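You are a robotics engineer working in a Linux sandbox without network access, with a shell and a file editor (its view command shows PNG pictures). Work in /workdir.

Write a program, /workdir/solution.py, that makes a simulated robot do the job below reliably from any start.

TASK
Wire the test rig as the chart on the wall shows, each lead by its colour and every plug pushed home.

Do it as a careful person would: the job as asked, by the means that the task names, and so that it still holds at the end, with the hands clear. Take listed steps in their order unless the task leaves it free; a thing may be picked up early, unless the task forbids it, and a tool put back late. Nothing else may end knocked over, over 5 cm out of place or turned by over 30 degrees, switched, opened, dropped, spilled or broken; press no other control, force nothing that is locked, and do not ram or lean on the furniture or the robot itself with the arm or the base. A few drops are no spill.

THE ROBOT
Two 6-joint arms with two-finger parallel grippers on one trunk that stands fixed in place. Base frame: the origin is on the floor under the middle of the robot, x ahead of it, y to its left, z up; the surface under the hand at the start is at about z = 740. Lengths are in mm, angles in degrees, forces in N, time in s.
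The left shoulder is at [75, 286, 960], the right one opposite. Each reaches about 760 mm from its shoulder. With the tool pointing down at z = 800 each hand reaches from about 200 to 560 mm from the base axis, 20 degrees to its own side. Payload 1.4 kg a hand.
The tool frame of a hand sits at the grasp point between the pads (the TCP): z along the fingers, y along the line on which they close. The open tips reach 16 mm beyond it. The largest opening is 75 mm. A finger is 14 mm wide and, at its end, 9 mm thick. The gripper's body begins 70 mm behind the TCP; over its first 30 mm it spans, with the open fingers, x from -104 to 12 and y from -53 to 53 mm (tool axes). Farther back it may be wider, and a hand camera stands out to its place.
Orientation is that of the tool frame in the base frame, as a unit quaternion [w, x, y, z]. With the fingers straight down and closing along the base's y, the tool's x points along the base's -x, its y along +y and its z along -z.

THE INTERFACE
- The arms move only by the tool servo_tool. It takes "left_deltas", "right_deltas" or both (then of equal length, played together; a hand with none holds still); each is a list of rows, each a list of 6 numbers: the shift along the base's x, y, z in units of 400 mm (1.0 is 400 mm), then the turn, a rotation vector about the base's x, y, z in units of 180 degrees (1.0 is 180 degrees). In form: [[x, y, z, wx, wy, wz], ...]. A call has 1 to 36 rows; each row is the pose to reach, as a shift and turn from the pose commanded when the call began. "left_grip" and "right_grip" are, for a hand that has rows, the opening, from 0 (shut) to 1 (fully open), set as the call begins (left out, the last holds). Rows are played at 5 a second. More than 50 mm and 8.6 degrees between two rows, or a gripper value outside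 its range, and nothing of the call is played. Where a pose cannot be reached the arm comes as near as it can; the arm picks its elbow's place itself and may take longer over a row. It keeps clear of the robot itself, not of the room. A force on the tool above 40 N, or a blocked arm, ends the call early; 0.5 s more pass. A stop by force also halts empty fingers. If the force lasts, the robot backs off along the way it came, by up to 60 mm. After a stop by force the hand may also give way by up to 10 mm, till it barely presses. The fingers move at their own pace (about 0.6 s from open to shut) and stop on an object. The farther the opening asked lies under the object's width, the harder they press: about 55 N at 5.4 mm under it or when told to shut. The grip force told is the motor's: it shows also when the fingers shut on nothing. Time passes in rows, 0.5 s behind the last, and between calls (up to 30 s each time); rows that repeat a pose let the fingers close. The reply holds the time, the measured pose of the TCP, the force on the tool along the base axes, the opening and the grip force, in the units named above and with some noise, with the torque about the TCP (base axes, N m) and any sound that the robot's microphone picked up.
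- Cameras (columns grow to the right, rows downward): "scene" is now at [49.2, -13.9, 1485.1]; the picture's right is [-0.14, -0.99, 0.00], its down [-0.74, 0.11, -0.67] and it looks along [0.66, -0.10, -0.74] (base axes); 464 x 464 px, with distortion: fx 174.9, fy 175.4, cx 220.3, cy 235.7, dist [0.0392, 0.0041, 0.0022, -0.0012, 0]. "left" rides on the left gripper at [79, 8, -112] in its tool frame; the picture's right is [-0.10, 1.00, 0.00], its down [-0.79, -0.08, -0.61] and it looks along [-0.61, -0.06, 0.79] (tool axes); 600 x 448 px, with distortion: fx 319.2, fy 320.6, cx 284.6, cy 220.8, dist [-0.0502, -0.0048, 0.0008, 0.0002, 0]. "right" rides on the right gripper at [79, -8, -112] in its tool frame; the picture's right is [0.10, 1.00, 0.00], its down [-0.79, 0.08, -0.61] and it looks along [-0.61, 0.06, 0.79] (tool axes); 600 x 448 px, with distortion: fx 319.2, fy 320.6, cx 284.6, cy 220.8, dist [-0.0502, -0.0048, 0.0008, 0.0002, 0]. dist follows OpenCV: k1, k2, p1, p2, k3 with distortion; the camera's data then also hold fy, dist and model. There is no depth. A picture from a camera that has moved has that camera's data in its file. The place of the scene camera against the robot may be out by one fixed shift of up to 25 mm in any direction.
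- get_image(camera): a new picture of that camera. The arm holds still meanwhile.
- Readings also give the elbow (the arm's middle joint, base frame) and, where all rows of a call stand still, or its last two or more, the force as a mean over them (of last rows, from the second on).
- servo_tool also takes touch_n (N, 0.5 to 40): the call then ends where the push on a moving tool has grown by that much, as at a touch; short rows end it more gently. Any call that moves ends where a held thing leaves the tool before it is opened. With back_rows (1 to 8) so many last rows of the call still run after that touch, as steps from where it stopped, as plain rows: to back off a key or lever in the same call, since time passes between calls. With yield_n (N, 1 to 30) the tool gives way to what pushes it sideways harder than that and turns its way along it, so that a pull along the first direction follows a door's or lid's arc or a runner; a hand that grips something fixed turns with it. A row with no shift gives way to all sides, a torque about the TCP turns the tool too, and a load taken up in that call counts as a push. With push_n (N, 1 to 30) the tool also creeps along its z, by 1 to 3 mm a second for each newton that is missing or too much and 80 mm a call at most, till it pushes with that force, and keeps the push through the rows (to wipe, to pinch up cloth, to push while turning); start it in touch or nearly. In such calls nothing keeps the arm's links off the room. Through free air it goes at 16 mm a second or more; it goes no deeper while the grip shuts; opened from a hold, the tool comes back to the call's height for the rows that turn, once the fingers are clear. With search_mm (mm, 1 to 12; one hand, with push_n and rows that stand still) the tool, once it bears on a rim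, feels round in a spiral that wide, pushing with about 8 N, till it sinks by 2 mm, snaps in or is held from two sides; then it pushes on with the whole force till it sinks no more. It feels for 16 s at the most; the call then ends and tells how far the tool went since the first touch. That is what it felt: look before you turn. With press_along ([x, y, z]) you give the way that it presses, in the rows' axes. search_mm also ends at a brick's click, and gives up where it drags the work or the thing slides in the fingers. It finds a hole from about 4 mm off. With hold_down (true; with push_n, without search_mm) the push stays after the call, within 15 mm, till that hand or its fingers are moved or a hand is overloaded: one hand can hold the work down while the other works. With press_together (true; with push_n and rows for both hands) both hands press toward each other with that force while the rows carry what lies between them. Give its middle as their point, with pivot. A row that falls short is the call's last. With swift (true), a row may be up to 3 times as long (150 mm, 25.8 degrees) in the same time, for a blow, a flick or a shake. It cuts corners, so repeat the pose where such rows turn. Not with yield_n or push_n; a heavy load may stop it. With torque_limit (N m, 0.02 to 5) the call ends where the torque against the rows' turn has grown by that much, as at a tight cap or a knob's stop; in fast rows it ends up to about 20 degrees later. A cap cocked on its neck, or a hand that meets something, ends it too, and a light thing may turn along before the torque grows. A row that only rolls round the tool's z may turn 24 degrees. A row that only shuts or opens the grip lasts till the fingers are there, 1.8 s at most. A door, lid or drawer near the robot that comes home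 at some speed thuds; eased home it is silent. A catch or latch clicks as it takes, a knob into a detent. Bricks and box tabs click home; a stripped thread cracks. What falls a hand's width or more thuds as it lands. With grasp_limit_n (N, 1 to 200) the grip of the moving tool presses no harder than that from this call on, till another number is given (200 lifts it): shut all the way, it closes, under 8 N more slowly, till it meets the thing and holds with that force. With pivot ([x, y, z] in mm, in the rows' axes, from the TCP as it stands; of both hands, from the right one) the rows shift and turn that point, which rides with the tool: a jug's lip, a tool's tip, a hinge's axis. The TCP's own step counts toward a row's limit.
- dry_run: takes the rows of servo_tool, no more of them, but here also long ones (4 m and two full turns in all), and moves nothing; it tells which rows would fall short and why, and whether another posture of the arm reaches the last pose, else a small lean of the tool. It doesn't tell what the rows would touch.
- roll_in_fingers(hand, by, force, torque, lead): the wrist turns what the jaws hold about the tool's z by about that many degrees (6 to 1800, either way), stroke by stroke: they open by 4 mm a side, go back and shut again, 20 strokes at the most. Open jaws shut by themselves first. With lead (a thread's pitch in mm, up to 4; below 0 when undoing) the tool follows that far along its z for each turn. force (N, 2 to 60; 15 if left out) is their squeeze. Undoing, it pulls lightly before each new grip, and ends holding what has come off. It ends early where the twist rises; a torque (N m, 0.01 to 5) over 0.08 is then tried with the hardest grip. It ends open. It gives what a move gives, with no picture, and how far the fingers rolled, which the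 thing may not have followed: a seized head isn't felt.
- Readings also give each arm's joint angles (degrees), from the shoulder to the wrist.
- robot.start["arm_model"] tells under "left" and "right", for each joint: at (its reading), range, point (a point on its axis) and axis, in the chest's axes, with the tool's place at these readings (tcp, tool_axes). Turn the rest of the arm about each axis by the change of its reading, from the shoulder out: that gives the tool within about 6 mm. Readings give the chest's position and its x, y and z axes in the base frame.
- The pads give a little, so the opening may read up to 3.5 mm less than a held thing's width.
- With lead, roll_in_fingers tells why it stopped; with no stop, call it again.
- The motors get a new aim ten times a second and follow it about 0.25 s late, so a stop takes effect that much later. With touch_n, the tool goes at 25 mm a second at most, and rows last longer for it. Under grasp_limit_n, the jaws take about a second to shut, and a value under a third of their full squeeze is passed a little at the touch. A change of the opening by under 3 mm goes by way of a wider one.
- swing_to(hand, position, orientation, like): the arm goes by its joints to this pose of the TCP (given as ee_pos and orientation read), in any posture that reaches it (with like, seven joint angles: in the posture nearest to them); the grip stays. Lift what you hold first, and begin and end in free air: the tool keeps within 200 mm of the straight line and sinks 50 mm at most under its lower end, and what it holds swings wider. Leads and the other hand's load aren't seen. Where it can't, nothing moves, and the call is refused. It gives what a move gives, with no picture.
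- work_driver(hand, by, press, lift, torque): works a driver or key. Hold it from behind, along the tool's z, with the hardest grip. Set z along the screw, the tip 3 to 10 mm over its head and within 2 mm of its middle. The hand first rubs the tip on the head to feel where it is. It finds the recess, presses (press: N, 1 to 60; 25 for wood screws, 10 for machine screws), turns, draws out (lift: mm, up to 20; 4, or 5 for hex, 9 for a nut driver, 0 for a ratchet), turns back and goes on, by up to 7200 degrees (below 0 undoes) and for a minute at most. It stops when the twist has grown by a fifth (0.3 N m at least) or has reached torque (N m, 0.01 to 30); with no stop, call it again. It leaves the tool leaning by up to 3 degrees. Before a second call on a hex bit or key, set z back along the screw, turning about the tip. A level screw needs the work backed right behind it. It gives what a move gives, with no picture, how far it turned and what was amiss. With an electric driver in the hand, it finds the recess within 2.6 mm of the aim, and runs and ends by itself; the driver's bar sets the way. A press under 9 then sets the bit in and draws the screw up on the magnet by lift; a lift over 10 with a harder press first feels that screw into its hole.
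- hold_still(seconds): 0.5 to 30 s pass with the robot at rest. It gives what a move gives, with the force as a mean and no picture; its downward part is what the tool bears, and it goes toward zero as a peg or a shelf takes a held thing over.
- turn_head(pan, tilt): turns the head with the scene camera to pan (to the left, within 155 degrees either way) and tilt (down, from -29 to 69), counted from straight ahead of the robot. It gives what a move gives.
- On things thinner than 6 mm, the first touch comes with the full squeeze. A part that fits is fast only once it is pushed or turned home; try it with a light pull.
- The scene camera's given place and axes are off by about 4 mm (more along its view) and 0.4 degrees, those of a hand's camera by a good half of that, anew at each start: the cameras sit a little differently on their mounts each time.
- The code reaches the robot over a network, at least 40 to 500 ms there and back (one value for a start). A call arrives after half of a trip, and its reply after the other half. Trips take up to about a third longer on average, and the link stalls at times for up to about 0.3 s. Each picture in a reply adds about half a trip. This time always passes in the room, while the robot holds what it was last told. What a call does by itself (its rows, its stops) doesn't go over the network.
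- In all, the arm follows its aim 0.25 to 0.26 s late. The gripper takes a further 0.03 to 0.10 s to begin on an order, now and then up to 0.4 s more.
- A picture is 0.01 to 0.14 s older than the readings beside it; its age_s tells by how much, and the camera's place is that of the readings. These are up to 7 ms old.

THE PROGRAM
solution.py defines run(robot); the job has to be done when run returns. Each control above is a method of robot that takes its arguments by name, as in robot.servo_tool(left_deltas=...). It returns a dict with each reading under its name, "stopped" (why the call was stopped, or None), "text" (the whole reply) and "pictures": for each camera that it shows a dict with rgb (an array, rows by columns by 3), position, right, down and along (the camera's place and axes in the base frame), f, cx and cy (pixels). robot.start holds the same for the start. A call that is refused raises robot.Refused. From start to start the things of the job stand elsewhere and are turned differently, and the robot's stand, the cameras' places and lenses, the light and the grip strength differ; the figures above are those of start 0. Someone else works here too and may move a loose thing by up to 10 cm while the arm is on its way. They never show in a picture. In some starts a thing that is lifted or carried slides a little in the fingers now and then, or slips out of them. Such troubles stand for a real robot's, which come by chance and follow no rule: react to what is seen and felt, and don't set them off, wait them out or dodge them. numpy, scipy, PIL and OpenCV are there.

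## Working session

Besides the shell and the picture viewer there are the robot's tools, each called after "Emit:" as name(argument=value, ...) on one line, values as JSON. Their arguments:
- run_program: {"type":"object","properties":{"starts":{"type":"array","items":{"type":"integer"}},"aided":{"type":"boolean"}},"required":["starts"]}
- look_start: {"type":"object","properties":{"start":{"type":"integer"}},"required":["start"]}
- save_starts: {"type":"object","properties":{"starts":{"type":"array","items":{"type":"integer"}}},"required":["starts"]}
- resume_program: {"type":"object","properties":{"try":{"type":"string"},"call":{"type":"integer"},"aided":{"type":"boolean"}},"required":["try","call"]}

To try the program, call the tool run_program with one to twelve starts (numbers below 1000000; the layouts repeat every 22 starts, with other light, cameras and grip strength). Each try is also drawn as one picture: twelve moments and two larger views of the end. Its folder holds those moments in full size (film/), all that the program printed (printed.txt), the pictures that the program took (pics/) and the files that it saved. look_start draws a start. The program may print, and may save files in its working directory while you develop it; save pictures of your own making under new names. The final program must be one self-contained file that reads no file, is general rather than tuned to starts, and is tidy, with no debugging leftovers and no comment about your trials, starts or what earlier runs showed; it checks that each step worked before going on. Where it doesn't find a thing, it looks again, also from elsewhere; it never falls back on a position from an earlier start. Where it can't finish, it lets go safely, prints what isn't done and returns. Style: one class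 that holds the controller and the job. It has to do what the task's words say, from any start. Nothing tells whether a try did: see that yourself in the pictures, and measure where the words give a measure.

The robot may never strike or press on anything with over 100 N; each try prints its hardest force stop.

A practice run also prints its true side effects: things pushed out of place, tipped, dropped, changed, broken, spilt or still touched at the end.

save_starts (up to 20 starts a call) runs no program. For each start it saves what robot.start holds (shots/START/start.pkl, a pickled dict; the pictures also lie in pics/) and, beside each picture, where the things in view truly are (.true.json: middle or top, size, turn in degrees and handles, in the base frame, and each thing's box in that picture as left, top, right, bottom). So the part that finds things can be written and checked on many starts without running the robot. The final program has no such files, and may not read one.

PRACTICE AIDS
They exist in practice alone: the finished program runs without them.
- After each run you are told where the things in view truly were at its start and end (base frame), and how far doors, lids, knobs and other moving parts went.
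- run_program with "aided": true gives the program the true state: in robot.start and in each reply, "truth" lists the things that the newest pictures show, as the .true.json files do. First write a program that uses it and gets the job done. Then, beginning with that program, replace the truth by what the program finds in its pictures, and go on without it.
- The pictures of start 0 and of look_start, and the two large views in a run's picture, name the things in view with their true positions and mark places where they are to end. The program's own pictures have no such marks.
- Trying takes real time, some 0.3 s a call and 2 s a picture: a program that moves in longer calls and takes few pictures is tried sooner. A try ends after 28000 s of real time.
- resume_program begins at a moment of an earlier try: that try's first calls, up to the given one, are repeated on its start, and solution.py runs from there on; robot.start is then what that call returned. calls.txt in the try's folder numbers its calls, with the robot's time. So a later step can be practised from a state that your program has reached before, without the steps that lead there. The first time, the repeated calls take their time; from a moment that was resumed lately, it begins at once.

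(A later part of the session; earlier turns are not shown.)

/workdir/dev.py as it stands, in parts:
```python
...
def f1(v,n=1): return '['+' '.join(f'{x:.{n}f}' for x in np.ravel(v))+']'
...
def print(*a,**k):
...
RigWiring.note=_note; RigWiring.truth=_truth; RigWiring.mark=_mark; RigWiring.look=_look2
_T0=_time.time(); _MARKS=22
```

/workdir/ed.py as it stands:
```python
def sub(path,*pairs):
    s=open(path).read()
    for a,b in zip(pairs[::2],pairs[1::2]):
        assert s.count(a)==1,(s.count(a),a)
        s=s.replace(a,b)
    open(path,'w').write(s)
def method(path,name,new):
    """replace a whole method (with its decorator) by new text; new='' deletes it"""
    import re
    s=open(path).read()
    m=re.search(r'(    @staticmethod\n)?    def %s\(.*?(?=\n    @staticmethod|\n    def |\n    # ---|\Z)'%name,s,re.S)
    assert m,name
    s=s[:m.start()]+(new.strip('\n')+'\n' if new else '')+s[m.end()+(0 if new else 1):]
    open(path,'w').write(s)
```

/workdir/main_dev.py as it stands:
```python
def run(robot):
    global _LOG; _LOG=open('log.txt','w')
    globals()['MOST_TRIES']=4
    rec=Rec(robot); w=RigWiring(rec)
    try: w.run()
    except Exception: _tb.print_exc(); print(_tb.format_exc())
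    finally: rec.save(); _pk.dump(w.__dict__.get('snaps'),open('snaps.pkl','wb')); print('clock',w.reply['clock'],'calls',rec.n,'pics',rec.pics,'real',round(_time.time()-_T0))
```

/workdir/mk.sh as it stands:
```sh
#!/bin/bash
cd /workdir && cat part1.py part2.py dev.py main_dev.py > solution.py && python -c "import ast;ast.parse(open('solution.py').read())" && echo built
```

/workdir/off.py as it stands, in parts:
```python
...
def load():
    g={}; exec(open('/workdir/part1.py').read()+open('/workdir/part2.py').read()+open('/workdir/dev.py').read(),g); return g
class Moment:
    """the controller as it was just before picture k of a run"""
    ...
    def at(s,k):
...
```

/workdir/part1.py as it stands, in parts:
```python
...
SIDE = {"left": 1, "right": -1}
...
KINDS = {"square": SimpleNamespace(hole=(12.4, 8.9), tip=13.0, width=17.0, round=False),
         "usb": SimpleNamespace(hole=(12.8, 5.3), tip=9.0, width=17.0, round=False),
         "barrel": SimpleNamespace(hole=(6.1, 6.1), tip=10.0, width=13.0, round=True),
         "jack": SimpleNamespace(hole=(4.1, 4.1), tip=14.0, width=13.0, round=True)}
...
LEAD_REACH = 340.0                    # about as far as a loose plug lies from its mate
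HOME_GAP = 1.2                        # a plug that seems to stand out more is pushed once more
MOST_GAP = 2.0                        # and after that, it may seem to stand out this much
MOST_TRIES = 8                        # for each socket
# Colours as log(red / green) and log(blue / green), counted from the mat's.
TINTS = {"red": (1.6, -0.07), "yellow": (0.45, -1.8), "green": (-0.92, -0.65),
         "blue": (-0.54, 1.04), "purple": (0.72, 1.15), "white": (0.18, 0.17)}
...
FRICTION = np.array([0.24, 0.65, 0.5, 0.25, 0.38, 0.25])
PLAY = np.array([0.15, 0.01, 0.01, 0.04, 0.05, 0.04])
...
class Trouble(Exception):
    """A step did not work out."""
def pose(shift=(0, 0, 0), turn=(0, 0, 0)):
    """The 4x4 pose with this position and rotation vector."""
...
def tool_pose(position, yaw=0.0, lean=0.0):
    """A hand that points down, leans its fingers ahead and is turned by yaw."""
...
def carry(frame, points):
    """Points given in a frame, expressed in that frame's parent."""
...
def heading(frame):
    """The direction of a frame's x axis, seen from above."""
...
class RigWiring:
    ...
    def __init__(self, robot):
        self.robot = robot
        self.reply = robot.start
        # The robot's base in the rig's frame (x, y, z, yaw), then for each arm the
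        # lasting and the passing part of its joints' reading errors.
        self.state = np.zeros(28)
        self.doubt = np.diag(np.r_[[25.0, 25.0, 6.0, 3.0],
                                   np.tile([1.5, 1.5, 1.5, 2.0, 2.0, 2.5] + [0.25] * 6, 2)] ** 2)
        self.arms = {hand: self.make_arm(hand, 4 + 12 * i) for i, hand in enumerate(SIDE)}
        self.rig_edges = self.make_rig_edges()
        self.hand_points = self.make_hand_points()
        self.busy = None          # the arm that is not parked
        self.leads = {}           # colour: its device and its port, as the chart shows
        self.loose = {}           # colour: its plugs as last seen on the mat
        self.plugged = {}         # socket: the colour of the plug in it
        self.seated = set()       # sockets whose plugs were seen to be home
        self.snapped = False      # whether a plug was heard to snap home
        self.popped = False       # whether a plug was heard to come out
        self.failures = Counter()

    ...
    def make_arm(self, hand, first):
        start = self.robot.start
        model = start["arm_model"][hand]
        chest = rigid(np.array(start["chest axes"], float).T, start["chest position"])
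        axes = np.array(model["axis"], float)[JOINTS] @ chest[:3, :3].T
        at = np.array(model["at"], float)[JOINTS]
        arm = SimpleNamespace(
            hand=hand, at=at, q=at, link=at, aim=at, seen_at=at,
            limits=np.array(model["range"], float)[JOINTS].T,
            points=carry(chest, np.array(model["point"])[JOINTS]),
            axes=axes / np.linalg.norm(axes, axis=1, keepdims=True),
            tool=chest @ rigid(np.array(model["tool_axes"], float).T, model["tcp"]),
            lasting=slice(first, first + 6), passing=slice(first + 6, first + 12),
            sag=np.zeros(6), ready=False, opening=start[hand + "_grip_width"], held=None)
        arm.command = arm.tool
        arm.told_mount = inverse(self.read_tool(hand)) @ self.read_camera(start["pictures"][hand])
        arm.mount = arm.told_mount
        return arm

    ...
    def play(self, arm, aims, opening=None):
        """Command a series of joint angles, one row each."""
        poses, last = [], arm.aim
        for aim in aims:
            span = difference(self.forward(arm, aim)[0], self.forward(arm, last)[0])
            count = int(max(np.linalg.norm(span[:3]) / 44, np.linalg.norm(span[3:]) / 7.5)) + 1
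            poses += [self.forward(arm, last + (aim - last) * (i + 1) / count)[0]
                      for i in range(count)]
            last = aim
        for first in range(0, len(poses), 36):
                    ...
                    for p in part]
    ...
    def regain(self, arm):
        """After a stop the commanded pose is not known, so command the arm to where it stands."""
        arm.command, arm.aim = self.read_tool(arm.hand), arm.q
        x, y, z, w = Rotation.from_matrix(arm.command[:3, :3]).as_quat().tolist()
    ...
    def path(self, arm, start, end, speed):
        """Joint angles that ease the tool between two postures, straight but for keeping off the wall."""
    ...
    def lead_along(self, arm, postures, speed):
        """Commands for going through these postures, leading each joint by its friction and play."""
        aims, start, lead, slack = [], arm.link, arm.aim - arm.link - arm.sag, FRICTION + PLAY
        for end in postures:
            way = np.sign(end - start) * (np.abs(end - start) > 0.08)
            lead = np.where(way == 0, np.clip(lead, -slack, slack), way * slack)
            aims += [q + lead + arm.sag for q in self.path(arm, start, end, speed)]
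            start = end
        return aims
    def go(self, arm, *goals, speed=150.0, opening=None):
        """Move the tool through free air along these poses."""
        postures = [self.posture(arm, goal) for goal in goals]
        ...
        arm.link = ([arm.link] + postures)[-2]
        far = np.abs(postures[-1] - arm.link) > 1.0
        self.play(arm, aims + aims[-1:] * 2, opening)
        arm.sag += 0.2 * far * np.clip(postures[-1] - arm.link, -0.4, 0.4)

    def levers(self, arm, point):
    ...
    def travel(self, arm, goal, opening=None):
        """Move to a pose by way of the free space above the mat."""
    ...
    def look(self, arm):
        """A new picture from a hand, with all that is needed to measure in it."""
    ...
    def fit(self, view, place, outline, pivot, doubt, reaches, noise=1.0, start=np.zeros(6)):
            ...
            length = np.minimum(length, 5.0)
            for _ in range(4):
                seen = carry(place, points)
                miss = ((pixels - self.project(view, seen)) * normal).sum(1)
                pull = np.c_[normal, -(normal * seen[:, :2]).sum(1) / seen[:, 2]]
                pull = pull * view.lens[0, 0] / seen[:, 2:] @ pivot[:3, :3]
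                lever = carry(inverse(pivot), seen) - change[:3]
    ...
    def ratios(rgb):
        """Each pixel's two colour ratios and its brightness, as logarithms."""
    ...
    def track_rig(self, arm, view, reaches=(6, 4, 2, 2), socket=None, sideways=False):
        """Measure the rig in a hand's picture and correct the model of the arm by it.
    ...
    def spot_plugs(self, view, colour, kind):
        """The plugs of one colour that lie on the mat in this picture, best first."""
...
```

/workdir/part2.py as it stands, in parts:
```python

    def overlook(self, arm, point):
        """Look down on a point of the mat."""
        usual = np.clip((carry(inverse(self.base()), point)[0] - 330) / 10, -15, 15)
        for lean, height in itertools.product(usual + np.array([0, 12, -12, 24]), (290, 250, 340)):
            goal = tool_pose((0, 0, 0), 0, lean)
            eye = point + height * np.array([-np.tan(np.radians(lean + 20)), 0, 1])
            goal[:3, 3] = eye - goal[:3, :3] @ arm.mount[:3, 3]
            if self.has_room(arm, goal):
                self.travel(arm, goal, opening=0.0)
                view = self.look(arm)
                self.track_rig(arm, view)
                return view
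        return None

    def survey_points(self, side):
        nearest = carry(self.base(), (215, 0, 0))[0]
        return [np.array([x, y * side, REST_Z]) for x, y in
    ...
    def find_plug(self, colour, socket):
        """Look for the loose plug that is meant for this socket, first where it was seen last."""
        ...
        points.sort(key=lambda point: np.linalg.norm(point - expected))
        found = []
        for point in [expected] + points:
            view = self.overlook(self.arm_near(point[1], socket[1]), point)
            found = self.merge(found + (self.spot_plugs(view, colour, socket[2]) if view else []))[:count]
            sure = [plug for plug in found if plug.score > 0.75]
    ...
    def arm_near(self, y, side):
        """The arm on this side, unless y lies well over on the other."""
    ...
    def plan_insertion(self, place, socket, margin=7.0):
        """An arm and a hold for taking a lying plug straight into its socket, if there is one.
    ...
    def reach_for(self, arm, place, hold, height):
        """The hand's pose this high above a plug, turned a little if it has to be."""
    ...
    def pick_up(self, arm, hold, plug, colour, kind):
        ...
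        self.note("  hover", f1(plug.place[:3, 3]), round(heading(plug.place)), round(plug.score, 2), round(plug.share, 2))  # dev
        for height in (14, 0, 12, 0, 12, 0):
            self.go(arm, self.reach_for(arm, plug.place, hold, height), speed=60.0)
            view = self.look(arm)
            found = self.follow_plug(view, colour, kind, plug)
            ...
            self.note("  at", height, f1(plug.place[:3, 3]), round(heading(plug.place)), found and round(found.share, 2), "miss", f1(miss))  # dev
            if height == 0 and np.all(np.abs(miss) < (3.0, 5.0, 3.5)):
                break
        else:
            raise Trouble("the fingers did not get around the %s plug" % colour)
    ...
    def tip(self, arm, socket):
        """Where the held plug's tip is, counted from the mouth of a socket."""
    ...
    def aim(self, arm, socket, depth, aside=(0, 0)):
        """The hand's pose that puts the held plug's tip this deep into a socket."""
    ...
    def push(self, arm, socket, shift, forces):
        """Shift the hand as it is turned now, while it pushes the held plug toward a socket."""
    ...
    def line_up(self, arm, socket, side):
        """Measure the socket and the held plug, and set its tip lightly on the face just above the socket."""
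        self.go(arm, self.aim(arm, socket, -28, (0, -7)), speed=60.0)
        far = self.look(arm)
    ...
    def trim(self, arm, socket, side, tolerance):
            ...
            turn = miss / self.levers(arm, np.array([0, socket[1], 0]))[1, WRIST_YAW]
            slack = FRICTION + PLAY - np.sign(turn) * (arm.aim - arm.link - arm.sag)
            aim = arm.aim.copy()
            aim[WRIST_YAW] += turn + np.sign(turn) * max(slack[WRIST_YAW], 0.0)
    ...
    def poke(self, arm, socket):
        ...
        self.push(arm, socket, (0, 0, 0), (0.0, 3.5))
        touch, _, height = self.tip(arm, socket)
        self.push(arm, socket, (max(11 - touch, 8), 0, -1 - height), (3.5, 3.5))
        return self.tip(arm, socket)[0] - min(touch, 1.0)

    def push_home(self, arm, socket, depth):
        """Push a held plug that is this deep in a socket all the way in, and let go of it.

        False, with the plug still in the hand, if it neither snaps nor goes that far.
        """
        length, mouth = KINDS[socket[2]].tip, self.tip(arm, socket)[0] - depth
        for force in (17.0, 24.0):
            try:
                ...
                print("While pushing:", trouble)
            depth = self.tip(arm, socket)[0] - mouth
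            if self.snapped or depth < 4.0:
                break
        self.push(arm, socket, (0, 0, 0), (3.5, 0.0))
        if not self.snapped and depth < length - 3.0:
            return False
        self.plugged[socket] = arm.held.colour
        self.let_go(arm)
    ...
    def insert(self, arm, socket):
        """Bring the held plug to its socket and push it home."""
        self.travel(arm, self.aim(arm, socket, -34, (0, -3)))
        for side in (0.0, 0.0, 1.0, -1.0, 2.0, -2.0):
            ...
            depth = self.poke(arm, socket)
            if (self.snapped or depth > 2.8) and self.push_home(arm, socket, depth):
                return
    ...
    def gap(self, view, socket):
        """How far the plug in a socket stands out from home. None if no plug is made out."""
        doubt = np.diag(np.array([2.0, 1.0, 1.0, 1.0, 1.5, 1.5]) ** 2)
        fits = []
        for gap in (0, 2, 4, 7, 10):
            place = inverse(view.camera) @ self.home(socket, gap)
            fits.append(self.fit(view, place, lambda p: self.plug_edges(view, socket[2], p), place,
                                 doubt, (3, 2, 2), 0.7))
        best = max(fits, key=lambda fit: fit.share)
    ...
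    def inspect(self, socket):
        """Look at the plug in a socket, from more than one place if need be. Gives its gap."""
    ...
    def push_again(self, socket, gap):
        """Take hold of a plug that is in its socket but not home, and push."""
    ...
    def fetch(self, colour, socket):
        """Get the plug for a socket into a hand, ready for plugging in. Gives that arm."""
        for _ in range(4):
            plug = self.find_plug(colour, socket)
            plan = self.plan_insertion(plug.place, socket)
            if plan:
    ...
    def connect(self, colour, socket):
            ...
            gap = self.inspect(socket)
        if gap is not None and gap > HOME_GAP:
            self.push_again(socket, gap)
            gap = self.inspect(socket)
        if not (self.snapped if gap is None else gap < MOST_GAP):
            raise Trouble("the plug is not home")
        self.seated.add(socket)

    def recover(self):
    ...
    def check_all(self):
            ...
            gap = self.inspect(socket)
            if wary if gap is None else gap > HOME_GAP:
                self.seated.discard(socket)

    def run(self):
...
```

View /workdir/tmp/a.png

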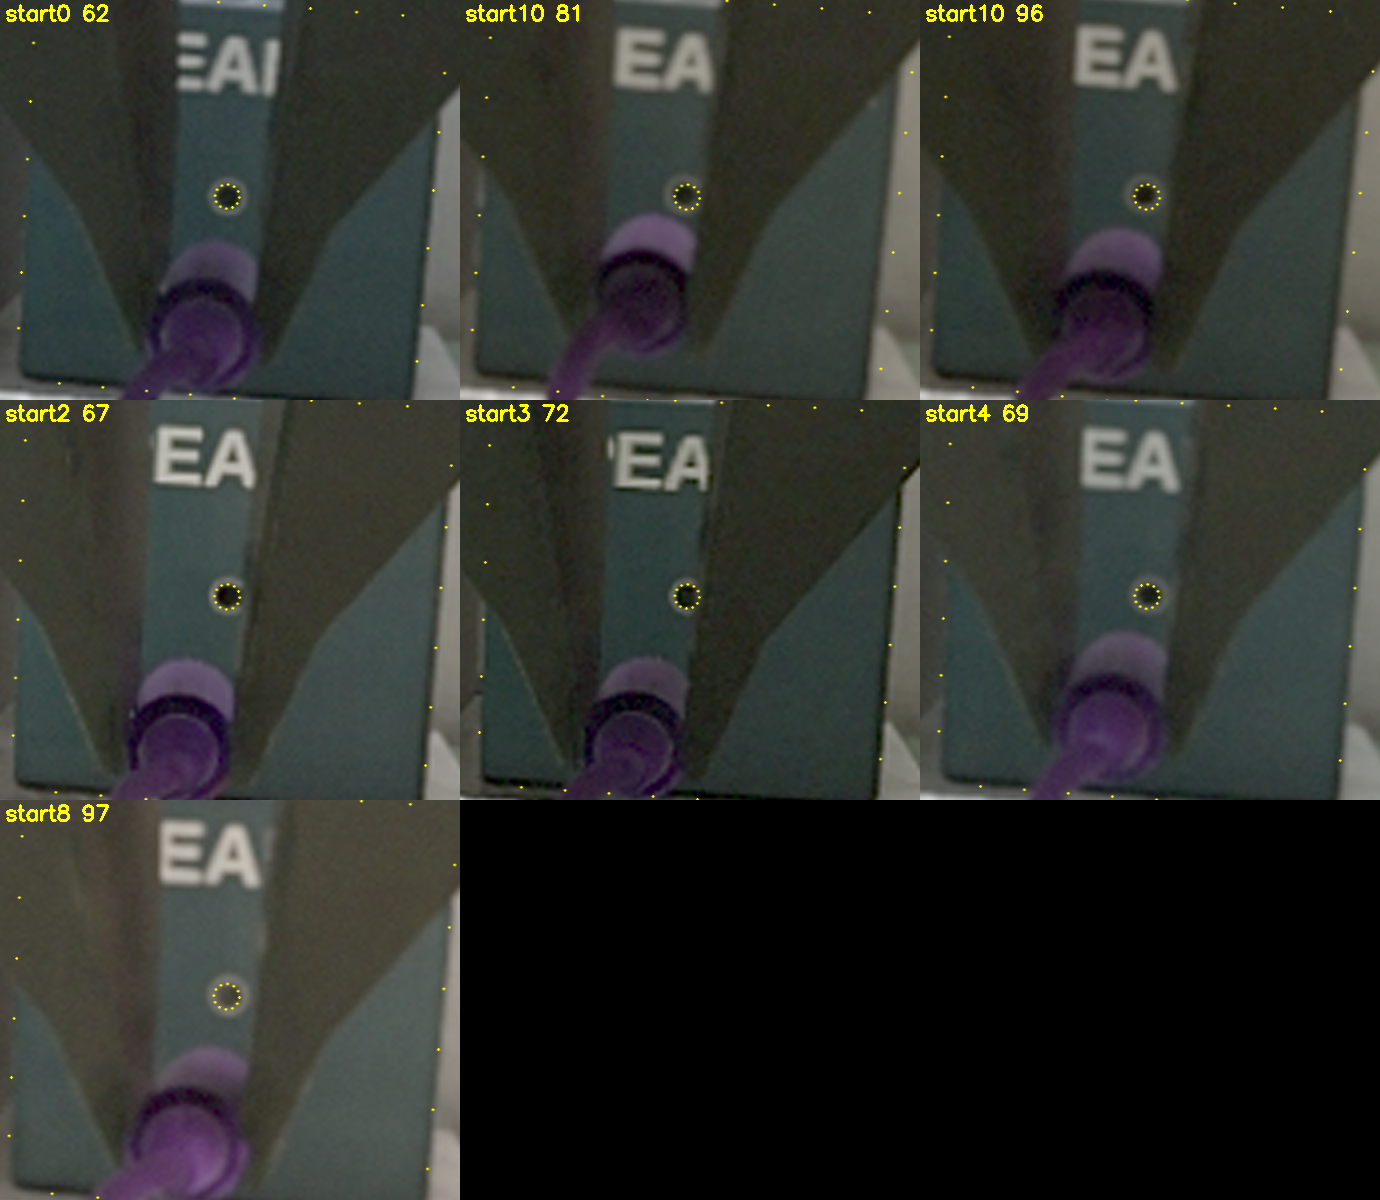

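```bash
cd /workdir && cat > tmp/e1.py <<'EOF'
from ed import *
sub('part1.py',
'''            sag=np.zeros(6), ready=False, opening''','''            leads=np.outer((-1, 1), FRICTION + PLAY), adrift=False, ready=False,
            opening''',
'''        poses, last = [], arm.aim
''','''        if arm.adrift:
            self.regain(arm)
        poses, last = [], arm.aim
''',
'''        """After a stop the commanded pose is not known, so command the arm to where it stands."""
''','''        """After a stop neither arm's commanded pose is known, so command one to where it stands."""
        for other in self.arms.values():
            other.adrift = other is not arm
''',
'''        aims, start, lead, slack = [], arm.link, arm.aim - arm.link - arm.sag, FRICTION + PLAY
        for end in postures:
            way = np.sign(end - start) * (np.abs(end - start) > 0.08)
            lead = np.where(way == 0, np.clip(lead, -slack, slack), way * slack)
            aims += [q + lead + arm.sag for q in self.path(arm, start, end, speed)]
''','''        aims, start, lead = [], arm.link, arm.aim - arm.link
        for end in postures:
            lead = np.select([end < start - 0.08, end > start + 0.08], arm.leads, np.clip(lead, *arm.leads))
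            aims += [q + lead for q in self.path(arm, start, end, speed)]
''',
'''        far = np.abs(postures[-1] - arm.link) > 1.0
        self.play(arm, aims + aims[-1:] * 2, opening)
        arm.sag += 0.2 * far * np.clip(postures[-1] - arm.link, -0.4, 0.4)
''','''        used = np.outer((-1, 1), postures[-1] - arm.link) > 1.0
        self.play(arm, aims + aims[-1:] * 2, opening)
        usual = np.outer((-1, 1), FRICTION + PLAY)
        arm.leads += used * (0.25 * np.clip(postures[-1] - arm.link, -0.4, 0.4) + 0.08 * (usual - arm.leads))
''',
'''        """Move the tool through free air along these poses."""''','''        """Move the tool through free air along these poses, and learn how much lead each joint needs."""''',
'"green": (-0.92, -0.65)','"green": (-0.55, -0.39)',
'HOME_GAP = 1.2 ','HOME_GAP = 1.4 ','MOST_GAP = 2.0 ','MOST_GAP = 2.3 ',
'''        self.seated = set()       # sockets whose plugs were seen to be home''','''        self.seated = {}          # socket whose plug is home: the gap at which it no longer would be''',
)
sub('part2.py',
'''    def overlook(self, arm, point):
        """Look down on a point of the mat."""
''','''    def overlook(self, arm, point, yaw=0.0):
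        """Look down on a point of the mat."""
''',
'''        for lean, height in itertools.product(usual + np.array([0, 12, -12, 24]), (290, 250, 340)):
            goal = tool_pose((0, 0, 0), 0, lean)
            eye = point + height * np.array([-np.tan(np.radians(lean + 20)), 0, 1])
''','''        for yaw, lean, height in itertools.product((yaw, 0), usual + np.array([0, 12, -12, 24]), (290, 250, 340)):
            goal = tool_pose((0, 0, 0), yaw, lean)
            eye = carry(pose(point, (0, 0, yaw)), (-height * np.tan(np.radians(lean + 20)), 0, height))
''',
'''        found = []
        for point in [expected] + points:
            view = self.overlook(self.arm_near(point[1], socket[1]), point)
''','''        found, yaw = [], (0, 35, -35)[self.failures[socket] % 3]
        for point in [expected] + points:
            view = self.overlook(self.arm_near(point[1], socket[1]), point, yaw)
''',
'''        for height in (14, 0, 12, 0, 12, 0):
            self.go(arm, self.reach_for(arm, plug.place, hold, height), speed=60.0)
''','''        bias = np.zeros(3)
        for height, tolerance in ((14, 0), (0, 1.0), (12, 0), (0, 1.15), (12, 0), (0, 1.5)):
            self.go(arm, self.reach_for(arm, plug.place, pose(bias) @ hold, height), speed=60.0)
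''',
'''            if height == 0 and np.all(np.abs(miss) < (3.0, 5.0, 3.5)):
                break
''','''            if np.all(np.abs(miss) < tolerance * np.array([3.0, 4.5, 3.5])):
                break
            if height == 0:
                bias -= 0.7 * np.clip(miss, -6, 6)
''',
'''self.aim(arm, socket, -28, (0, -7)), speed=60.0)''','''self.aim(arm, socket, -28, (2 * SIDE[arm.hand], -7)), speed=60.0)''',
'''self.aim(arm, socket, -34, (0, -3)))''','''self.aim(arm, socket, -34, (3 * SIDE[arm.hand], -3)))''',
'''            slack = FRICTION + PLAY - np.sign(turn) * (arm.aim - arm.link - arm.sag)
''','''            slack = np.sign(turn) * (arm.leads[int(turn > 0)] - (arm.aim - arm.link))
''',
'''        touch, _, height = self.tip(arm, socket)
        self.push(arm, socket, (max(11 - touch, 8), 0, -1 - height), (3.5, 3.5))
        return self.tip(arm, socket)[0] - min(touch, 1.0)
''','''        touch, _, height = self.tip(arm, socket)
        for advance, level in ((max(11 - touch, 8), -1), (5, -3), (5, -4)):
            self.push(arm, socket, (advance, 0, level - height), (3.5, 3.5))
            depth, _, height = self.tip(arm, socket) - (min(touch, 1.0), 0, 0)
            if self.snapped or depth > CAUGHT or height < -2.0:
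                break
        return depth
''',
'''        length, mouth = KINDS[socket[2]].tip, self.tip(arm, socket)[0] - depth
''','''        length, mouth = KINDS[socket[2]].tip, self.tip(arm, socket) - (depth, 0, 0)
''',
'''            depth = self.tip(arm, socket)[0] - mouth
            if self.snapped or depth < 4.0:
                break
        self.push(arm, socket, (0, 0, 0), (3.5, 0.0))
        if not self.snapped and depth < length - 3.0:
            return False
''','''            depth, *aside = self.tip(arm, socket) - mouth
            missed = depth < 4.0 or np.linalg.norm(aside) > 4.5
            if self.snapped or missed:
                break
        self.push(arm, socket, (0, 0, 0), (3.5, 0.0))
        if not self.snapped and (missed or depth < length - 3.0):
            return False
''',
'depth > 2.8) and','depth > CAUGHT) and',
'''        doubt = np.diag(np.array([2.0, 1.0, 1.0, 1.0, 1.5, 1.5]) ** 2)
        fits = []
''','''        doubt = np.diag(np.array([3.0, 1.0, 1.0, 1.0, 1.5, 1.5]) ** 2)
        view.soft, fits = self.ratios(view.rgb) * np.float32([1.0, 1.0, 0.6]), []
''','doubt, (3, 2, 2), 0.7))','doubt, (6, 5, 4, 3), 0.7))',
'''            self.travel(arm, goal, opening=0.0)
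            view = self.look(arm)
            gap = self.gap(view, socket) if self.track_rig(arm, view, sideways=True) else None
''','''            try:
                self.travel(arm, goal, opening=0.0)
                view = self.look(arm)
                gap = self.gap(view, socket) if self.track_rig(arm, view, sideways=True) else None
            except Trouble as trouble:
                print("While looking at %s: %s" % (socket[0], trouble))
                continue
''',
'''        for _ in range(4):
            plug = self.find_plug(colour, socket)
            plan = self.plan_insertion(plug.place, socket)
            if plan:
''','''        for step in range(4):
            plug = self.find_plug(colour, socket)
            plan = self.plan_insertion(plug.place, socket)
            if plan and (step > 0 or self.failures[socket] % 3 < 2):
''',
'''        """Get the plug for a socket into a hand, ready for plugging in. Gives that arm."""''',
'''        """Get the plug for a socket into a hand, ready for plugging in. Gives that arm.

        A plug that lies badly, or has given trouble where it lies, is first laid elsewhere.
        """''',
'''        if gap is not None and gap > HOME_GAP:
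            self.push_again(socket, gap)
            gap = self.inspect(socket)
        if not (self.snapped if gap is None else gap < MOST_GAP):
            raise Trouble("the plug is not home")
        self.seated.add(socket)
''','''        allowed = HOME_GAP
        if gap is not None and gap > HOME_GAP:
            self.push_again(socket, gap)
            gap = self.inspect(socket)
            allowed = max(HOME_GAP, (gap or 0.0) + 0.6)
        if not (self.snapped if gap is None else gap < MOST_GAP):
            raise Trouble("the plug is not home")
        self.seated[socket] = allowed
''',
'''            if wary if gap is None else gap > HOME_GAP:
                self.seated.discard(socket)
''','''            if wary if gap is None else gap > self.seated[socket]:
                del self.seated[socket]
''')
sub('part1.py','''HOME_GAP = ''','''CAUGHT = 2.8                          # a tip that goes this deep has found its socket
HOME_GAP = ''')
sub('dev.py','_MARKS=22','_MARKS=26')
EOF
PYTHONPATH=. python tmp/e1.py; grep -n "sag" part1.py part2.py off.py; cat > t45.py <<'EOF'
# plugs spotted in all overlook pictures, for two settings of a tint
from off import *
import re,os
g=load(); globals().update(g); c='green'
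for run in sorted(r for r in os.listdir('runs') if r[:3]==sys.argv[1]):
    M=Moment(run,g); o=[]
    for k in (4,5,6,7,10,11,12,13):
        w,a,v=M.at(k); w.track_rig(a,v); r=[]
        for t in ((-0.92,-0.65),(-0.55,-0.39)):
            g['TINTS'][c]=t; r.append(' '.join(f'{f1(p.place[:2,3],0)}{heading(p.place):.0f}:{p.score:.2f}' for p in w.spot_plugs(v,c,'square')))
        if r[0] or r[1]: print(run,k,r[0],' -> ',r[1])
EOF
python t45.py 023; python t45.py 022
```

```text
023_start0 6 [-227 -348]-84:1.17 [-261 -6]84:0.71  ->  [-227 -348]-84:1.19 [-260 2]88:0.81
023_start0 7 [-226 -351]-83:1.14 [-261 1]95:1.11  ->  [-227 -350]-83:1.15 [-261 1]95:1.15
023_start0 13 [-261 -0]96:1.00  ->  [-261 -0]96:1.04
023_start10 6 [-212 -53]82:1.03  ->  [-212 -53]82:1.05 [-269 -403]-96:1.05
023_start10 7 [-211 -55]81:1.09  ->  [-211 -55]81:1.10
023_start10 10 [-213 -62]74:0.80  ->  [-213 -62]73:0.80
023_start10 13 [-213 -61]79:0.96  ->  [-212 -61]79:0.97
023_start2 6 [-223 -376]-85:1.16 [-256 -25]94:1.03  ->  [-223 -376]-85:1.17 [-256 -25]94:1.04
023_start2 7 [-255 -26]95:1.16  ->  [-255 -26]95:1.17
023_start2 13 [-255 -28]95:0.99  ->  [-255 -28]95:1.01
023_start3 6 [-250 -54]90:1.12 [-247 -406]-91:1.10  ->  [-250 -54]90:1.13 [-247 -406]-91:1.11
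023_start3 7 [-249 -55]90:1.12  ->  [-249 -55]90:1.13
023_start3 13 [-250 -56]90:1.02  ->  [-250 -56]90:1.03
023_start4 6 [-202 -363]-82:1.13 [-257 -26]90:0.69  ->  [-202 -363]-82:1.17 [-258 -26]90:0.71
023_start4 7 [-258 -17]98:1.14 [-201 -366]-80:1.06  ->  [-258 -17]98:1.16 [-201 -365]-80:1.08
023_start4 13 [-258 -18]97:0.99  ->  [-258 -23]100:0.95
023_start8 6 [-255 -63]96:1.13 [-207 -414]-82:1.13  ->  [-207 -414]-82:1.18 [-254 -62]97:1.16
023_start8 7 [-254 -65]98:1.12  ->  [-254 -65]98:1.15
023_start8 13 [-254 -68]96:0.96  ->  [-254 -68]96:1.00
022_start1 4 [-209 -30]88:0.67  ->  [-209 -30]88:0.67
022_start1 6 [-209 -29]88:1.15 [-219 -383]-92:1.15  ->  [-219 -383]-92:1.17 [-209 -30]88:1.16
022_start1 7 [-209 -32]89:1.15  ->  [-209 -32]89:1.16
022_start1 10 [-209 -32]87:0.96  ->  [-209 -32]87:0.97
022_start1 13 [-209 -33]88:1.04  ->  [-209 -34]88:1.06
022_start4 6 [-202 -363]-82:1.14 [-258 -26]91:0.70  ->  [-202 -363]-82:1.17 [-258 -23]90:0.72
022_start4 7 [-258 -17]98:1.14 [-201 -365]-80:1.02  ->  [-258 -17]98:1.16 [-201 -366]-80:1.04
022_start4 13 [-258 -18]97:1.00  ->  [-258 -18]97:1.02
```

```bash
cd /workdir
./mk.sh && python -m pyflakes solution.py 2>/dev/null | head
```

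```text
built
```

Emit:
run_program(starts=[5,6,7,9,11,12,13,14], aided=true)

```text
start 5: the program ran to its end; ended at 992 s after 429 calls; force stops 0; side effects: none; picture: runs/024_start5/film.png
truly, at the start (base frame, mm): red lead middle [251.0, 93.0, 743.0]; red plug middle [260.0, 268.0, 746.0], turned -3.0 degrees; red plug middle [242.0, -81.0, 746.0], turned 177.0 degrees; yellow lead middle [347.0, 82.0, 743.0]; yellow plug middle [363.0, 258.0, 746.0], turned -5.0 degrees; yellow plug middle [331.0, -94.0, 746.0], turned 175.0 degrees; blue lead middle [428.0, 66.0, 743.0]; blue plug middle [447.0, 241.0, 746.0], turned -6.0 degrees; blue plug middle [409.0, -110.0, 746.0], turned 174.0 degrees; green lead middle [241.0, -340.0, 743.0]; green plug middle [246.0, -164.0, 746.0], turned -2.0 degrees; green plug middle [235.0, -517.0, 746.0], turned 178.0 degrees; white lead middle [336.0, -337.0, 743.0]; white plug middle [331.0, -162.0, 746.0], turned 2.0 degrees; white plug middle [340.0, -511.0, 746.0], turned -178.0 degrees; purple lead middle [401.0, -375.0, 743.0]
truly, at the end (base frame, mm): red lead middle [425.0, 95.0, 771.0]; red plug middle [494.0, 222.0, 782.0], turned -90.0 degrees; red plug middle [494.0, -30.0, 782.0], turned -90.0 degrees; yellow lead middle [432.0, 11.0, 773.0]; yellow plug middle [495.0, 140.0, 782.0], turned -90.0 degrees; yellow plug middle [495.0, -109.0, 783.0], turned -91.0 degrees; blue lead middle [405.0, -4.0, 762.0]; blue plug middle [495.0, 58.0, 782.0], turned -90.0 degrees; blue plug middle [495.0, -70.0, 782.0], turned -90.0 degrees; green lead middle [408.0, -274.0, 766.0]; green plug middle [495.0, -190.0, 783.0], turned -89.0 degrees; green plug middle [495.0, -358.0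, 782.0], turned -91.0 degrees; white lead middle [415.0, -336.0, 766.0]; white plug middle [494.0, -230.0, 782.0], turned -90.0 degrees; white plug middle [493.0, -439.0, 783.0], turned -92.0 degrees; purple lead middle [429.0, -397.0, 768.0]
While pushing: the arm was stopped: stopped in row 15 (left hand): the arm was blocked (hand on something outside); the commanded pose is now the measured one
While pushing: the arm was stopped: stopped in row 17 (left hand): the arm was blocked (hand on something outside); the commanded pose is now the measured one
All plugs are home.
clock 992.1 calls 429 pics 125 real 1275

start 6: the program ran to its end; ended at 1213 s after 529 calls; force stops 0; side effects: none; picture: runs/024_start6/film.png
truly, at the start (base frame, mm): red lead middle [207.0, 88.0, 743.0]; red plug middle [210.0, 263.0, 746.0], turned -1.0 degrees; red plug middle [204.0, -87.0, 746.0], turned 179.0 degrees; yellow lead middle [282.0, 66.0, 743.0]; yellow plug middle [269.0, 241.0, 746.0], turned 4.0 degrees; yellow plug middle [295.0, -111.0, 746.0], turned -176.0 degrees; blue lead middle [340.0, 83.0, 743.0]; blue plug middle [325.0, 258.0, 746.0], turned 5.0 degrees; blue plug middle [355.0, -93.0, 746.0], turned -175.0 degrees; green lead middle [211.0, -357.0, 743.0]; green plug middle [196.0, -181.0, 746.0], turned 5.0 degrees; green plug middle [226.0, -533.0, 746.0], turned -175.0 degrees; white lead middle [303.0, -402.0, 743.0]; white plug middle [311.0, -228.0, 746.0], turned -2.0 degrees; white plug middle [296.0, -576.0, 746.0], turned 178.0 degrees; purple lead middle [380.0, -396.0, 743.0]
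truly, at the end (base frame, mm): red lead middle [207.0, 88.0, 743.0]; red plug middle [210.0, 263.0, 746.0], turned -1.0 degrees; red plug middle [204.0, -87.0, 746.0], turned 179.0 degrees; yellow lead middle [377.0, 15.0, 771.0]; yellow plug middle [445.0, 140.0, 782.0], turned -90.0 degrees; yellow plug middle [446.0, -110.0, 782.0], turned -90.0 degrees; blue lead middle [355.0, -2.0, 760.0]; blue plug middle [445.0, 58.0, 782.0], turned -90.0 degrees; blue plug middle [445.0, -70.0, 781.0], turned -90.0 degrees; green lead middle [289.0, -308.0, 753.0]; green plug middle [195.0, -176.0, 746.0], turned 7.0 degrees; green plug middle [445.0, -358.0, 781.0], turned -90.0 degrees; white lead middle [367.0, -337.0, 765.0]; white plug middle [443.0, -230.0, 782.0], turned -90.0 degrees; white plug middle [444.0, -440.0, 782.0], turned -90.0 degrees; purple lead middle [380.0, -397.0, 765.0]
red plug for BATTERY: the arm was stopped: out of reach
red plug for BATTERY: the arm was stopped: out of reach
red plug for POWER: the arm was stopped: out of reach
red plug for POWER: the arm was stopped: out of reach
While pushing: the arm was stopped: out of reach
green plug for D: the arm was stopped: stopped in row 22 (right hand): the arm was blocked (arm near the robot's body); the commanded pose is now the measured one
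The arm's command could not be reset: it found no way there; nothing moved
green plug for D: the arm was stopped: stopped in row 24 (right hand): the arm was blocked (arm near the robot's body); the commanded pose is now the measured one
red plug for BATTERY: the arm was stopped: out of reach
red plug for BATTERY: the arm was stopped: out of reach
red plug for POWER: the arm was stopped: stopped in row 19 (left hand): the arm was blocked (arm near the robot's body); the commanded pose is now the measured one
red plug for POWER: the arm was stopped: out of reach
The arm's command could not be reset: it found no way there; nothing moved
green plug for D: the arm was stopped: stopped in row 23 (right hand): the arm was blocked (arm near the robot's body); the commanded pose is now the measured one
green plug for D: the arm was stopped: out of reach
Not done: the red plug is not home in BATTERY
Not done: the red plug is not home in POWER
Not done: the green plug is not home in D
clock 1212.8 calls 527 pics 149 real 1451

start 7: the program ran to its end; ended at 1034 s after 423 calls; force stops 0; side effects: none; picture: runs/024_start7/film.png
truly, at the start (base frame, mm): red lead middle [285.0, 138.0, 743.0]; red plug middle [266.0, 312.0, 746.0], turned 6.0 degrees; red plug middle [304.0, -36.0, 746.0], turned -174.0 degrees; yellow lead middle [347.0, 188.0, 743.0]; yellow plug middle [354.0, 364.0, 746.0], turned -2.0 degrees; yellow plug middle [340.0, 12.0, 746.0], turned 178.0 degrees; blue lead middle [428.0, 145.0, 743.0]; blue plug middle [409.0, 320.0, 746.0], turned 6.0 degrees; blue plug middle [447.0, -31.0, 746.0], turned -174.0 degrees; green lead middle [288.0, -278.0, 743.0]; green plug middle [291.0, -101.0, 746.0], turned -1.0 degrees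; green plug middle [285.0, -454.0, 746.0], turned 179.0 degrees; white lead middle [398.0, -291.0, 743.0]; white plug middle [449.0, -124.0, 746.0], turned -17.0 degrees; white plug middle [346.0, -458.0, 746.0], turned 163.0 degrees; purple lead middle [299.0, -208.0, 747.0]
truly, at the end (base frame, mm): red lead middle [425.0, 194.0, 771.0]; red plug middle [494.0, 322.0, 782.0], turned -90.0 degrees; red plug middle [494.0, 70.0, 783.0], turned -91.0 degrees; yellow lead middle [432.0, 111.0, 773.0]; yellow plug middle [495.0, 240.0, 782.0], turned -90.0 degrees; yellow plug middle [495.0, -10.0, 783.0], turned -91.0 degrees; blue lead middle [405.0, 97.0, 762.0]; blue plug middle [495.0, 158.0, 782.0], turned -91.0 degrees; blue plug middle [495.0, 30.0, 782.0], turned -90.0 degrees; green lead middle [413.0, -190.0, 764.0]; green plug middle [495.0, -90.0, 782.0], turned -89.0 degrees; green plug middle [495.0, -258.0, 782.0], turned -89.0 degrees; white lead middle [417.0, -237.0, 763.0]; white plug middle [493.0, -130.0, 782.0], turned -90.0 degrees; white plug middle [493.0, -340.0, 782.0], turned -91.0 degrees; purple lead middle [412.0, -283.0, 761.0]
While pushing: the arm was stopped: stopped in row 15 (left hand): the arm was blocked (hand on something outside); the commanded pose is now the measured one
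While pushing: the arm was stopped: stopped in row 16 (left hand): the arm was blocked (hand on something outside); the commanded pose is now the measured one
purple plug for SOUND: the purple plug is not where it was seen
purple plug for SOUND: the purple plug is not where it was seen
purple plug for SOUND: the purple plug is not where it was seen
purple plug for SOUND: the purple plug is not where it was seen
Not done: the purple plug is not home in SOUND
clock 1033.4 calls 423 pics 128 real 1308

start 9: the program ran to its end; ended at 965 s after 428 calls; force stops 1, the hardest at 40 N; side effects: none; picture: runs/024_start9/film.png
truly, at the start (base frame, mm): red lead middle [397.0, 126.0, 743.0]; red plug middle [329.0, 278.0, 746.0], turned 37.0 degrees; red plug middle [403.0, -43.0, 746.0], turned 174.0 degrees; yellow lead middle [372.0, 173.0, 744.0]; yellow plug middle [383.0, 347.0, 746.0], turned -3.0 degrees; yellow plug middle [367.0, -2.0, 746.0], turned 178.0 degrees; blue lead middle [463.0, 182.0, 743.0]; blue plug middle [484.0, 357.0, 746.0], turned -7.0 degrees; blue plug middle [441.0, 7.0, 746.0], turned 173.0 degrees; green lead middle [331.0, -284.0, 743.0]; green plug middle [341.0, -108.0, 746.0], turned -3.0 degrees; green plug middle [321.0, -460.0, 746.0], turned 177.0 degrees; white lead middle [505.0, -282.0, 743.0]; white plug middle [515.0, -108.0, 746.0], turned -3.0 degrees; white plug middle [495.0, -456.0, 746.0], turned 177.0 degrees; purple lead middle [432.0, -261.0, 743.0]
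truly, at the end (base frame, mm): red lead middle [475.0, 195.0, 771.0]; red plug middle [544.0, 322.0, 782.0], turned -90.0 degrees; red plug middle [544.0, 70.0, 782.0], turned -91.0 degrees; yellow lead middle [482.0, 111.0, 773.0]; yellow plug middle [545.0, 240.0, 782.0], turned -90.0 degrees; yellow plug middle [545.0, -9.0, 782.0], turned -91.0 degrees; blue lead middle [457.0, 101.0, 762.0]; blue plug middle [545.0, 159.0, 782.0], turned -91.0 degrees; blue plug middle [545.0, 30.0, 782.0], turned -90.0 degrees; green lead middle [458.0, -175.0, 764.0]; green plug middle [545.0, -90.0, 783.0], turned -88.0 degrees; green plug middle [545.0, -258.0, 782.0], turned -90.0 degrees; white lead middle [467.0, -235.0, 764.0]; white plug middle [543.0, -130.0, 782.0], turned -90.0 degrees; white plug middle [543.0, -339.0, 782.0], turned -93.0 degrees; purple lead middle [478.0, -297.0, 767.0]
red plug for BATTERY: the arm was stopped: stopped in row 1 (left hand): the force on the tool passed its limit at 40 N (the readings are from after the stop); the commanded pose is now the measured one
All plugs are home.
clock 965.0 calls 428 pics 127 real 1242

start 11: the program ran to its end; ended at 900 s after 410 calls; force stops 0; side effects: none; picture: runs/024_start11/film.png
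truly, at the start (base frame, mm): red lead middle [215.0, 160.0, 743.0]; red plug middle [243.0, -12.0, 746.0], turned -171.0 degrees; yellow lead middle [277.0, 156.0, 743.0]; yellow plug middle [277.0, 333.0, 746.0], turned 0.0 degrees; yellow plug middle [277.0, -20.0, 746.0], turned 180.0 degrees; blue lead middle [398.0, 122.0, 743.0]; blue plug middle [394.0, 298.0, 746.0], turned 1.0 degrees; blue plug middle [401.0, -55.0, 746.0], turned -179.0 degrees; green lead middle [213.0, -274.0, 743.0]; green plug middle [188.0, -99.0, 746.0], turned 8.0 degrees; green plug middle [237.0, -448.0, 746.0], turned -172.0 degrees; white lead middle [274.0, -263.0, 743.0]; white plug middle [265.0, -89.0, 746.0], turned 3.0 degrees; white plug middle [284.0, -437.0, 746.0], turned -177.0 degrees; purple lead middle [351.0, -270.0, 743.0]; purple plug middle [313.0, -97.0, 746.0], turned 12.0 degrees
truly, at the end (base frame, mm): red lead middle [306.0, 157.0, 754.0]; red plug middle [202.0, 295.0, 747.0], turned 31.0 degrees; red plug middle [444.0, 70.0, 782.0], turned -90.0 degrees; yellow lead middle [376.0, 115.0, 772.0]; yellow plug middle [445.0, 240.0, 782.0], turned -90.0 degrees; yellow plug middle [445.0, -9.0, 782.0], turned -91.0 degrees; blue lead middle [355.0, 98.0, 762.0]; blue plug middle [445.0, 158.0, 782.0], turned -90.0 degrees; blue plug middle [445.0, 31.0, 783.0], turned -91.0 degrees; green lead middle [286.0, -217.0, 754.0]; green plug middle [186.0, -91.0, 746.0], turned 9.0 degrees; green plug middle [446.0, -258.0, 782.0], turned -90.0 degrees; white lead middle [366.0, -238.0, 766.0]; white plug middle [443.0, -130.0, 782.0], turned -88.0 degrees; white plug middle [444.0, -340.0, 782.0], turned -90.0 degrees; purple lead middle [379.0,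 -297.0, 767.0]
red plug for BATTERY: the arm was stopped: stopped in row 22 (left hand): the arm was blocked (arm near the robot's body); the commanded pose is now the measured one
red plug for BATTERY: the arm was stopped: stopped in row 22 (left hand): the arm was blocked (arm near the robot's body); the commanded pose is now the measured one
green plug for D: the arm was stopped: stopped in row 21 (right hand): the arm was blocked (arm near the robot's body); the commanded pose is now the measured one
green plug for D: the arm was stopped: out of reach
red plug for BATTERY: the arm was stopped: out of reach
red plug for BATTERY: the arm was stopped: out of reach
The arm's command could not be reset: it found no way there; nothing moved
green plug for D: the arm was stopped: stopped in row 21 (right hand): the arm was blocked (arm near the robot's body); the commanded pose is now the measured one
The arm's command could not be reset: it found no way there; nothing moved
green plug for D: the arm was stopped: stopped in row 21 (right hand): the arm was blocked (arm near the robot's body); the commanded pose is now the measured one
Not done: the red plug is not home in BATTERY
Not done: the green plug is not home in D
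clock 899.8 calls 408 pics 125 real 1113

start 12: the program ran to its end; ended at 1044 s after 537 calls; force stops 0; side effects: none; picture: runs/024_start12/film.png
truly, at the start (base frame, mm): red lead middle [312.0, 125.0, 743.0]; red plug middle [326.0, 299.0, 746.0], turned -5.0 degrees; red plug middle [298.0, -50.0, 746.0], turned 175.0 degrees; yellow lead middle [364.0, 155.0, 743.0]; yellow plug middle [364.0, 331.0, 746.0], turned 0.0 degrees; yellow plug middle [364.0, -22.0, 746.0], turned -180.0 degrees; blue lead middle [416.0, 148.0, 743.0]; blue plug middle [422.0, 325.0, 746.0], turned -2.0 degrees; blue plug middle [411.0, -28.0, 746.0], turned 178.0 degrees; green lead middle [342.0, -291.0, 743.0]; green plug middle [346.0, -115.0, 746.0], turned -1.0 degrees; green plug middle [339.0, -468.0, 746.0], turned 179.0 degrees; white lead middle [449.0, -264.0, 743.0]; white plug middle [394.0, -99.0, 746.0], turned 19.0 degrees; white plug middle [506.0, -429.0, 746.0], turned -161.0 degrees; purple lead middle [451.0, -184.0, 743.0]
truly, at the end (base frame, mm): red lead middle [475.0, 195.0, 771.0]; red plug middle [543.0, 322.0, 782.0], turned -89.0 degrees; red plug middle [544.0, 70.0, 783.0], turned -91.0 degrees; yellow lead middle [482.0, 110.0, 773.0]; yellow plug middle [545.0, 240.0, 782.0], turned -90.0 degrees; yellow plug middle [545.0, -10.0, 782.0], turned -90.0 degrees; blue lead middle [455.0, 96.0, 762.0]; blue plug middle [545.0, 158.0, 782.0], turned -89.0 degrees; blue plug middle [545.0, 30.0, 782.0], turned -90.0 degrees; green lead middle [459.0, -174.0, 763.0]; green plug middle [545.0, -90.0, 782.0], turned -90.0 degrees; green plug middle [545.0, -258.0, 782.0], turned -90.0 degrees; white lead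 middle [467.0, -250.0, 755.0]; white plug middle [543.0, -130.0, 782.0], turned -89.0 degrees; white plug middle [503.0, -386.0, 747.0], turned -120.0 degrees; purple lead middle [494.0, -294.0, 767.0]
white plug for CAMERA: the white plug is out of reach
white plug for CAMERA: the white plug is out of reach
white plug for CAMERA: the fingers did not get around the white plug
white plug for CAMERA: the white plug did not go into CAMERA
Not done: the white plug is not home in CAMERA
clock 1043.5 calls 537 pics 149 real 1694

start 13: the program ran to its end; ended at 932 s after 423 calls; force stops 0; side effects: none; picture: runs/024_start13/film.png
truly, at the start (base frame, mm): red lead middle [217.0, 39.0, 743.0]; red plug middle [224.0, 214.0, 746.0], turned -2.0 degrees; red plug middle [210.0, -136.0, 746.0], turned 178.0 degrees; yellow lead middle [287.0, 107.0, 743.0]; yellow plug middle [275.0, 283.0, 746.0], turned 4.0 degrees; yellow plug middle [299.0, -69.0, 746.0], turned -176.0 degrees; blue lead middle [394.0, 117.0, 743.0]; blue plug middle [391.0, 293.0, 746.0], turned 1.0 degrees; blue plug middle [396.0, -59.0, 746.0], turned -179.0 degrees; green lead middle [233.0, -334.0, 743.0]; green plug middle [256.0, -159.0, 746.0], turned -8.0 degrees; white lead middle [283.0, -335.0, 743.0]; white plug middle [313.0, -163.0, 746.0], turned -10.0 degrees; white plug middle [253.0, -507.0, 746.0], turned 170.0 degrees; purple lead middle [372.0, -332.0, 743.0]; purple plug middle [366.0, -156.0, 746.0], turned 2.0 degrees
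truly, at the end (base frame, mm): red lead middle [375.0, 145.0, 771.0]; red plug middle [443.0, 272.0, 782.0], turned -90.0 degrees; red plug middle [444.0, 20.0, 783.0], turned -91.0 degrees; yellow lead middle [382.0, 61.0, 773.0]; yellow plug middle [445.0, 190.0, 782.0], turned -90.0 degrees; yellow plug middle [445.0, -59.0, 783.0], turned -92.0 degrees; blue lead middle [355.0, 47.0, 762.0]; blue plug middle [445.0, 108.0, 782.0], turned -90.0 degrees; blue plug middle [445.0, -20.0, 782.0], turned -91.0 degrees; green lead middle [358.0, -224.0, 765.0]; green plug middle [445.0, -140.0, 782.0], turned -89.0 degrees; green plug middle [445.0, -308.0, 782.0], turned -90.0 degrees; white lead middle [366.0, -286.0, 765.0]; white plug middle [443.0, -180.0, 782.0], turned -90.0 degrees; white plug middle [444.0, -390.0, 782.0], turned -91.0 degrees; purple lead middle [379.0, -347.0, 767.0]
While pushing: the arm was stopped: stopped in row 16 (left hand): the arm was blocked (hand on something outside); the commanded pose is now the measured one
green plug for SERVO: the arm was stopped: out of reach
green plug for SERVO: the arm was stopped: out of reach
green plug for SERVO: the arm was stopped: out of reach
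All plugs are home.
clock 931.5 calls 423 pics 127 real 1189

start 14: the program ran to its end; ended at 904 s after 371 calls; force stops 0; side effects: none; picture: runs/024_start14/film.png
truly, at the start (base frame, mm): red lead middle [199.0, 175.0, 743.0]; red plug middle [211.0, 349.0, 746.0], turned -4.0 degrees; red plug middle [186.0, 1.0, 746.0], turned 176.0 degrees; yellow lead middle [360.0, 115.0, 744.0]; yellow plug middle [312.0, 285.0, 746.0], turned 16.0 degrees; yellow plug middle [408.0, -55.0, 746.0], turned -164.0 degrees; blue lead middle [371.0, 163.0, 743.0]; blue plug middle [387.0, 339.0, 746.0], turned -5.0 degrees; blue plug middle [354.0, -12.0, 746.0], turned 177.0 degrees; green lead middle [240.0, -270.0, 743.0]; green plug middle [228.0, -93.0, 746.0], turned 4.0 degrees; green plug middle [252.0, -446.0, 746.0], turned -176.0 degrees; white lead middle [306.0, -232.0, 743.0]; white plug middle [303.0, -57.0, 746.0], turned 1.0 degrees; white plug middle [308.0, -406.0, 746.0], turned -179.0 degrees; purple lead middle [351.0, -294.0, 743.0]
truly, at the end (base frame, mm): red lead middle [199.0, 175.0, 743.0]; red plug middle [211.0, 349.0, 746.0], turned -4.0 degrees; red plug middle [186.0, 1.0, 746.0], turned 176.0 degrees; yellow lead middle [377.0, 116.0, 770.0]; yellow plug middle [445.0, 240.0, 782.0], turned -91.0 degrees; yellow plug middle [445.0, -10.0, 783.0], turned -91.0 degrees; blue lead middle [358.0, 104.0, 761.0]; blue plug middle [445.0, 158.0, 782.0], turned -91.0 degrees; blue plug middle [445.0, 30.0, 782.0], turned -90.0 degrees; green lead middle [358.0, -176.0, 766.0]; green plug middle [445.0, -91.0, 783.0], turned -88.0 degrees; green plug middle [445.0, -258.0, 782.0], turned -90.0 degrees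; white lead middle [366.0, -237.0, 766.0]; white plug middle [443.0, -130.0, 783.0], turned -90.0 degrees; white plug middle [443.0, -340.0, 782.0], turned -90.0 degrees; purple lead middle [379.0, -297.0, 767.0]
red plug for BATTERY: the arm was stopped: out of reach
red plug for BATTERY: the arm was stopped: out of reach
The arm's command could not be reset: it found no way there; nothing moved
red plug for POWER: the arm was stopped: stopped in row 19 (left hand): the arm was blocked (arm near the robot's body); the commanded pose is now the measured one
red plug for POWER: the arm was stopped: stopped in row 17 (left hand): the arm was blocked (arm near the robot's body); the commanded pose is now the measured one
green plug for D: the arm was stopped: out of reach
red plug for BATTERY: the arm was stopped: out of reach
red plug for BATTERY: the arm was stopped: out of reach
red plug for POWER: the arm was stopped: stopped in row 16 (left hand): the arm was blocked (arm near the robot's body); the commanded pose is now the measured one
red plug for POWER: the arm was stopped: stopped in row 17 (left hand): the arm was blocked (arm near the robot's body); the commanded pose is now the measured one
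Not done: the red plug is not home in BATTERY
Not done: the red plug is not home in POWER
clock 904.2 calls 370 pics 111 real 1080
```

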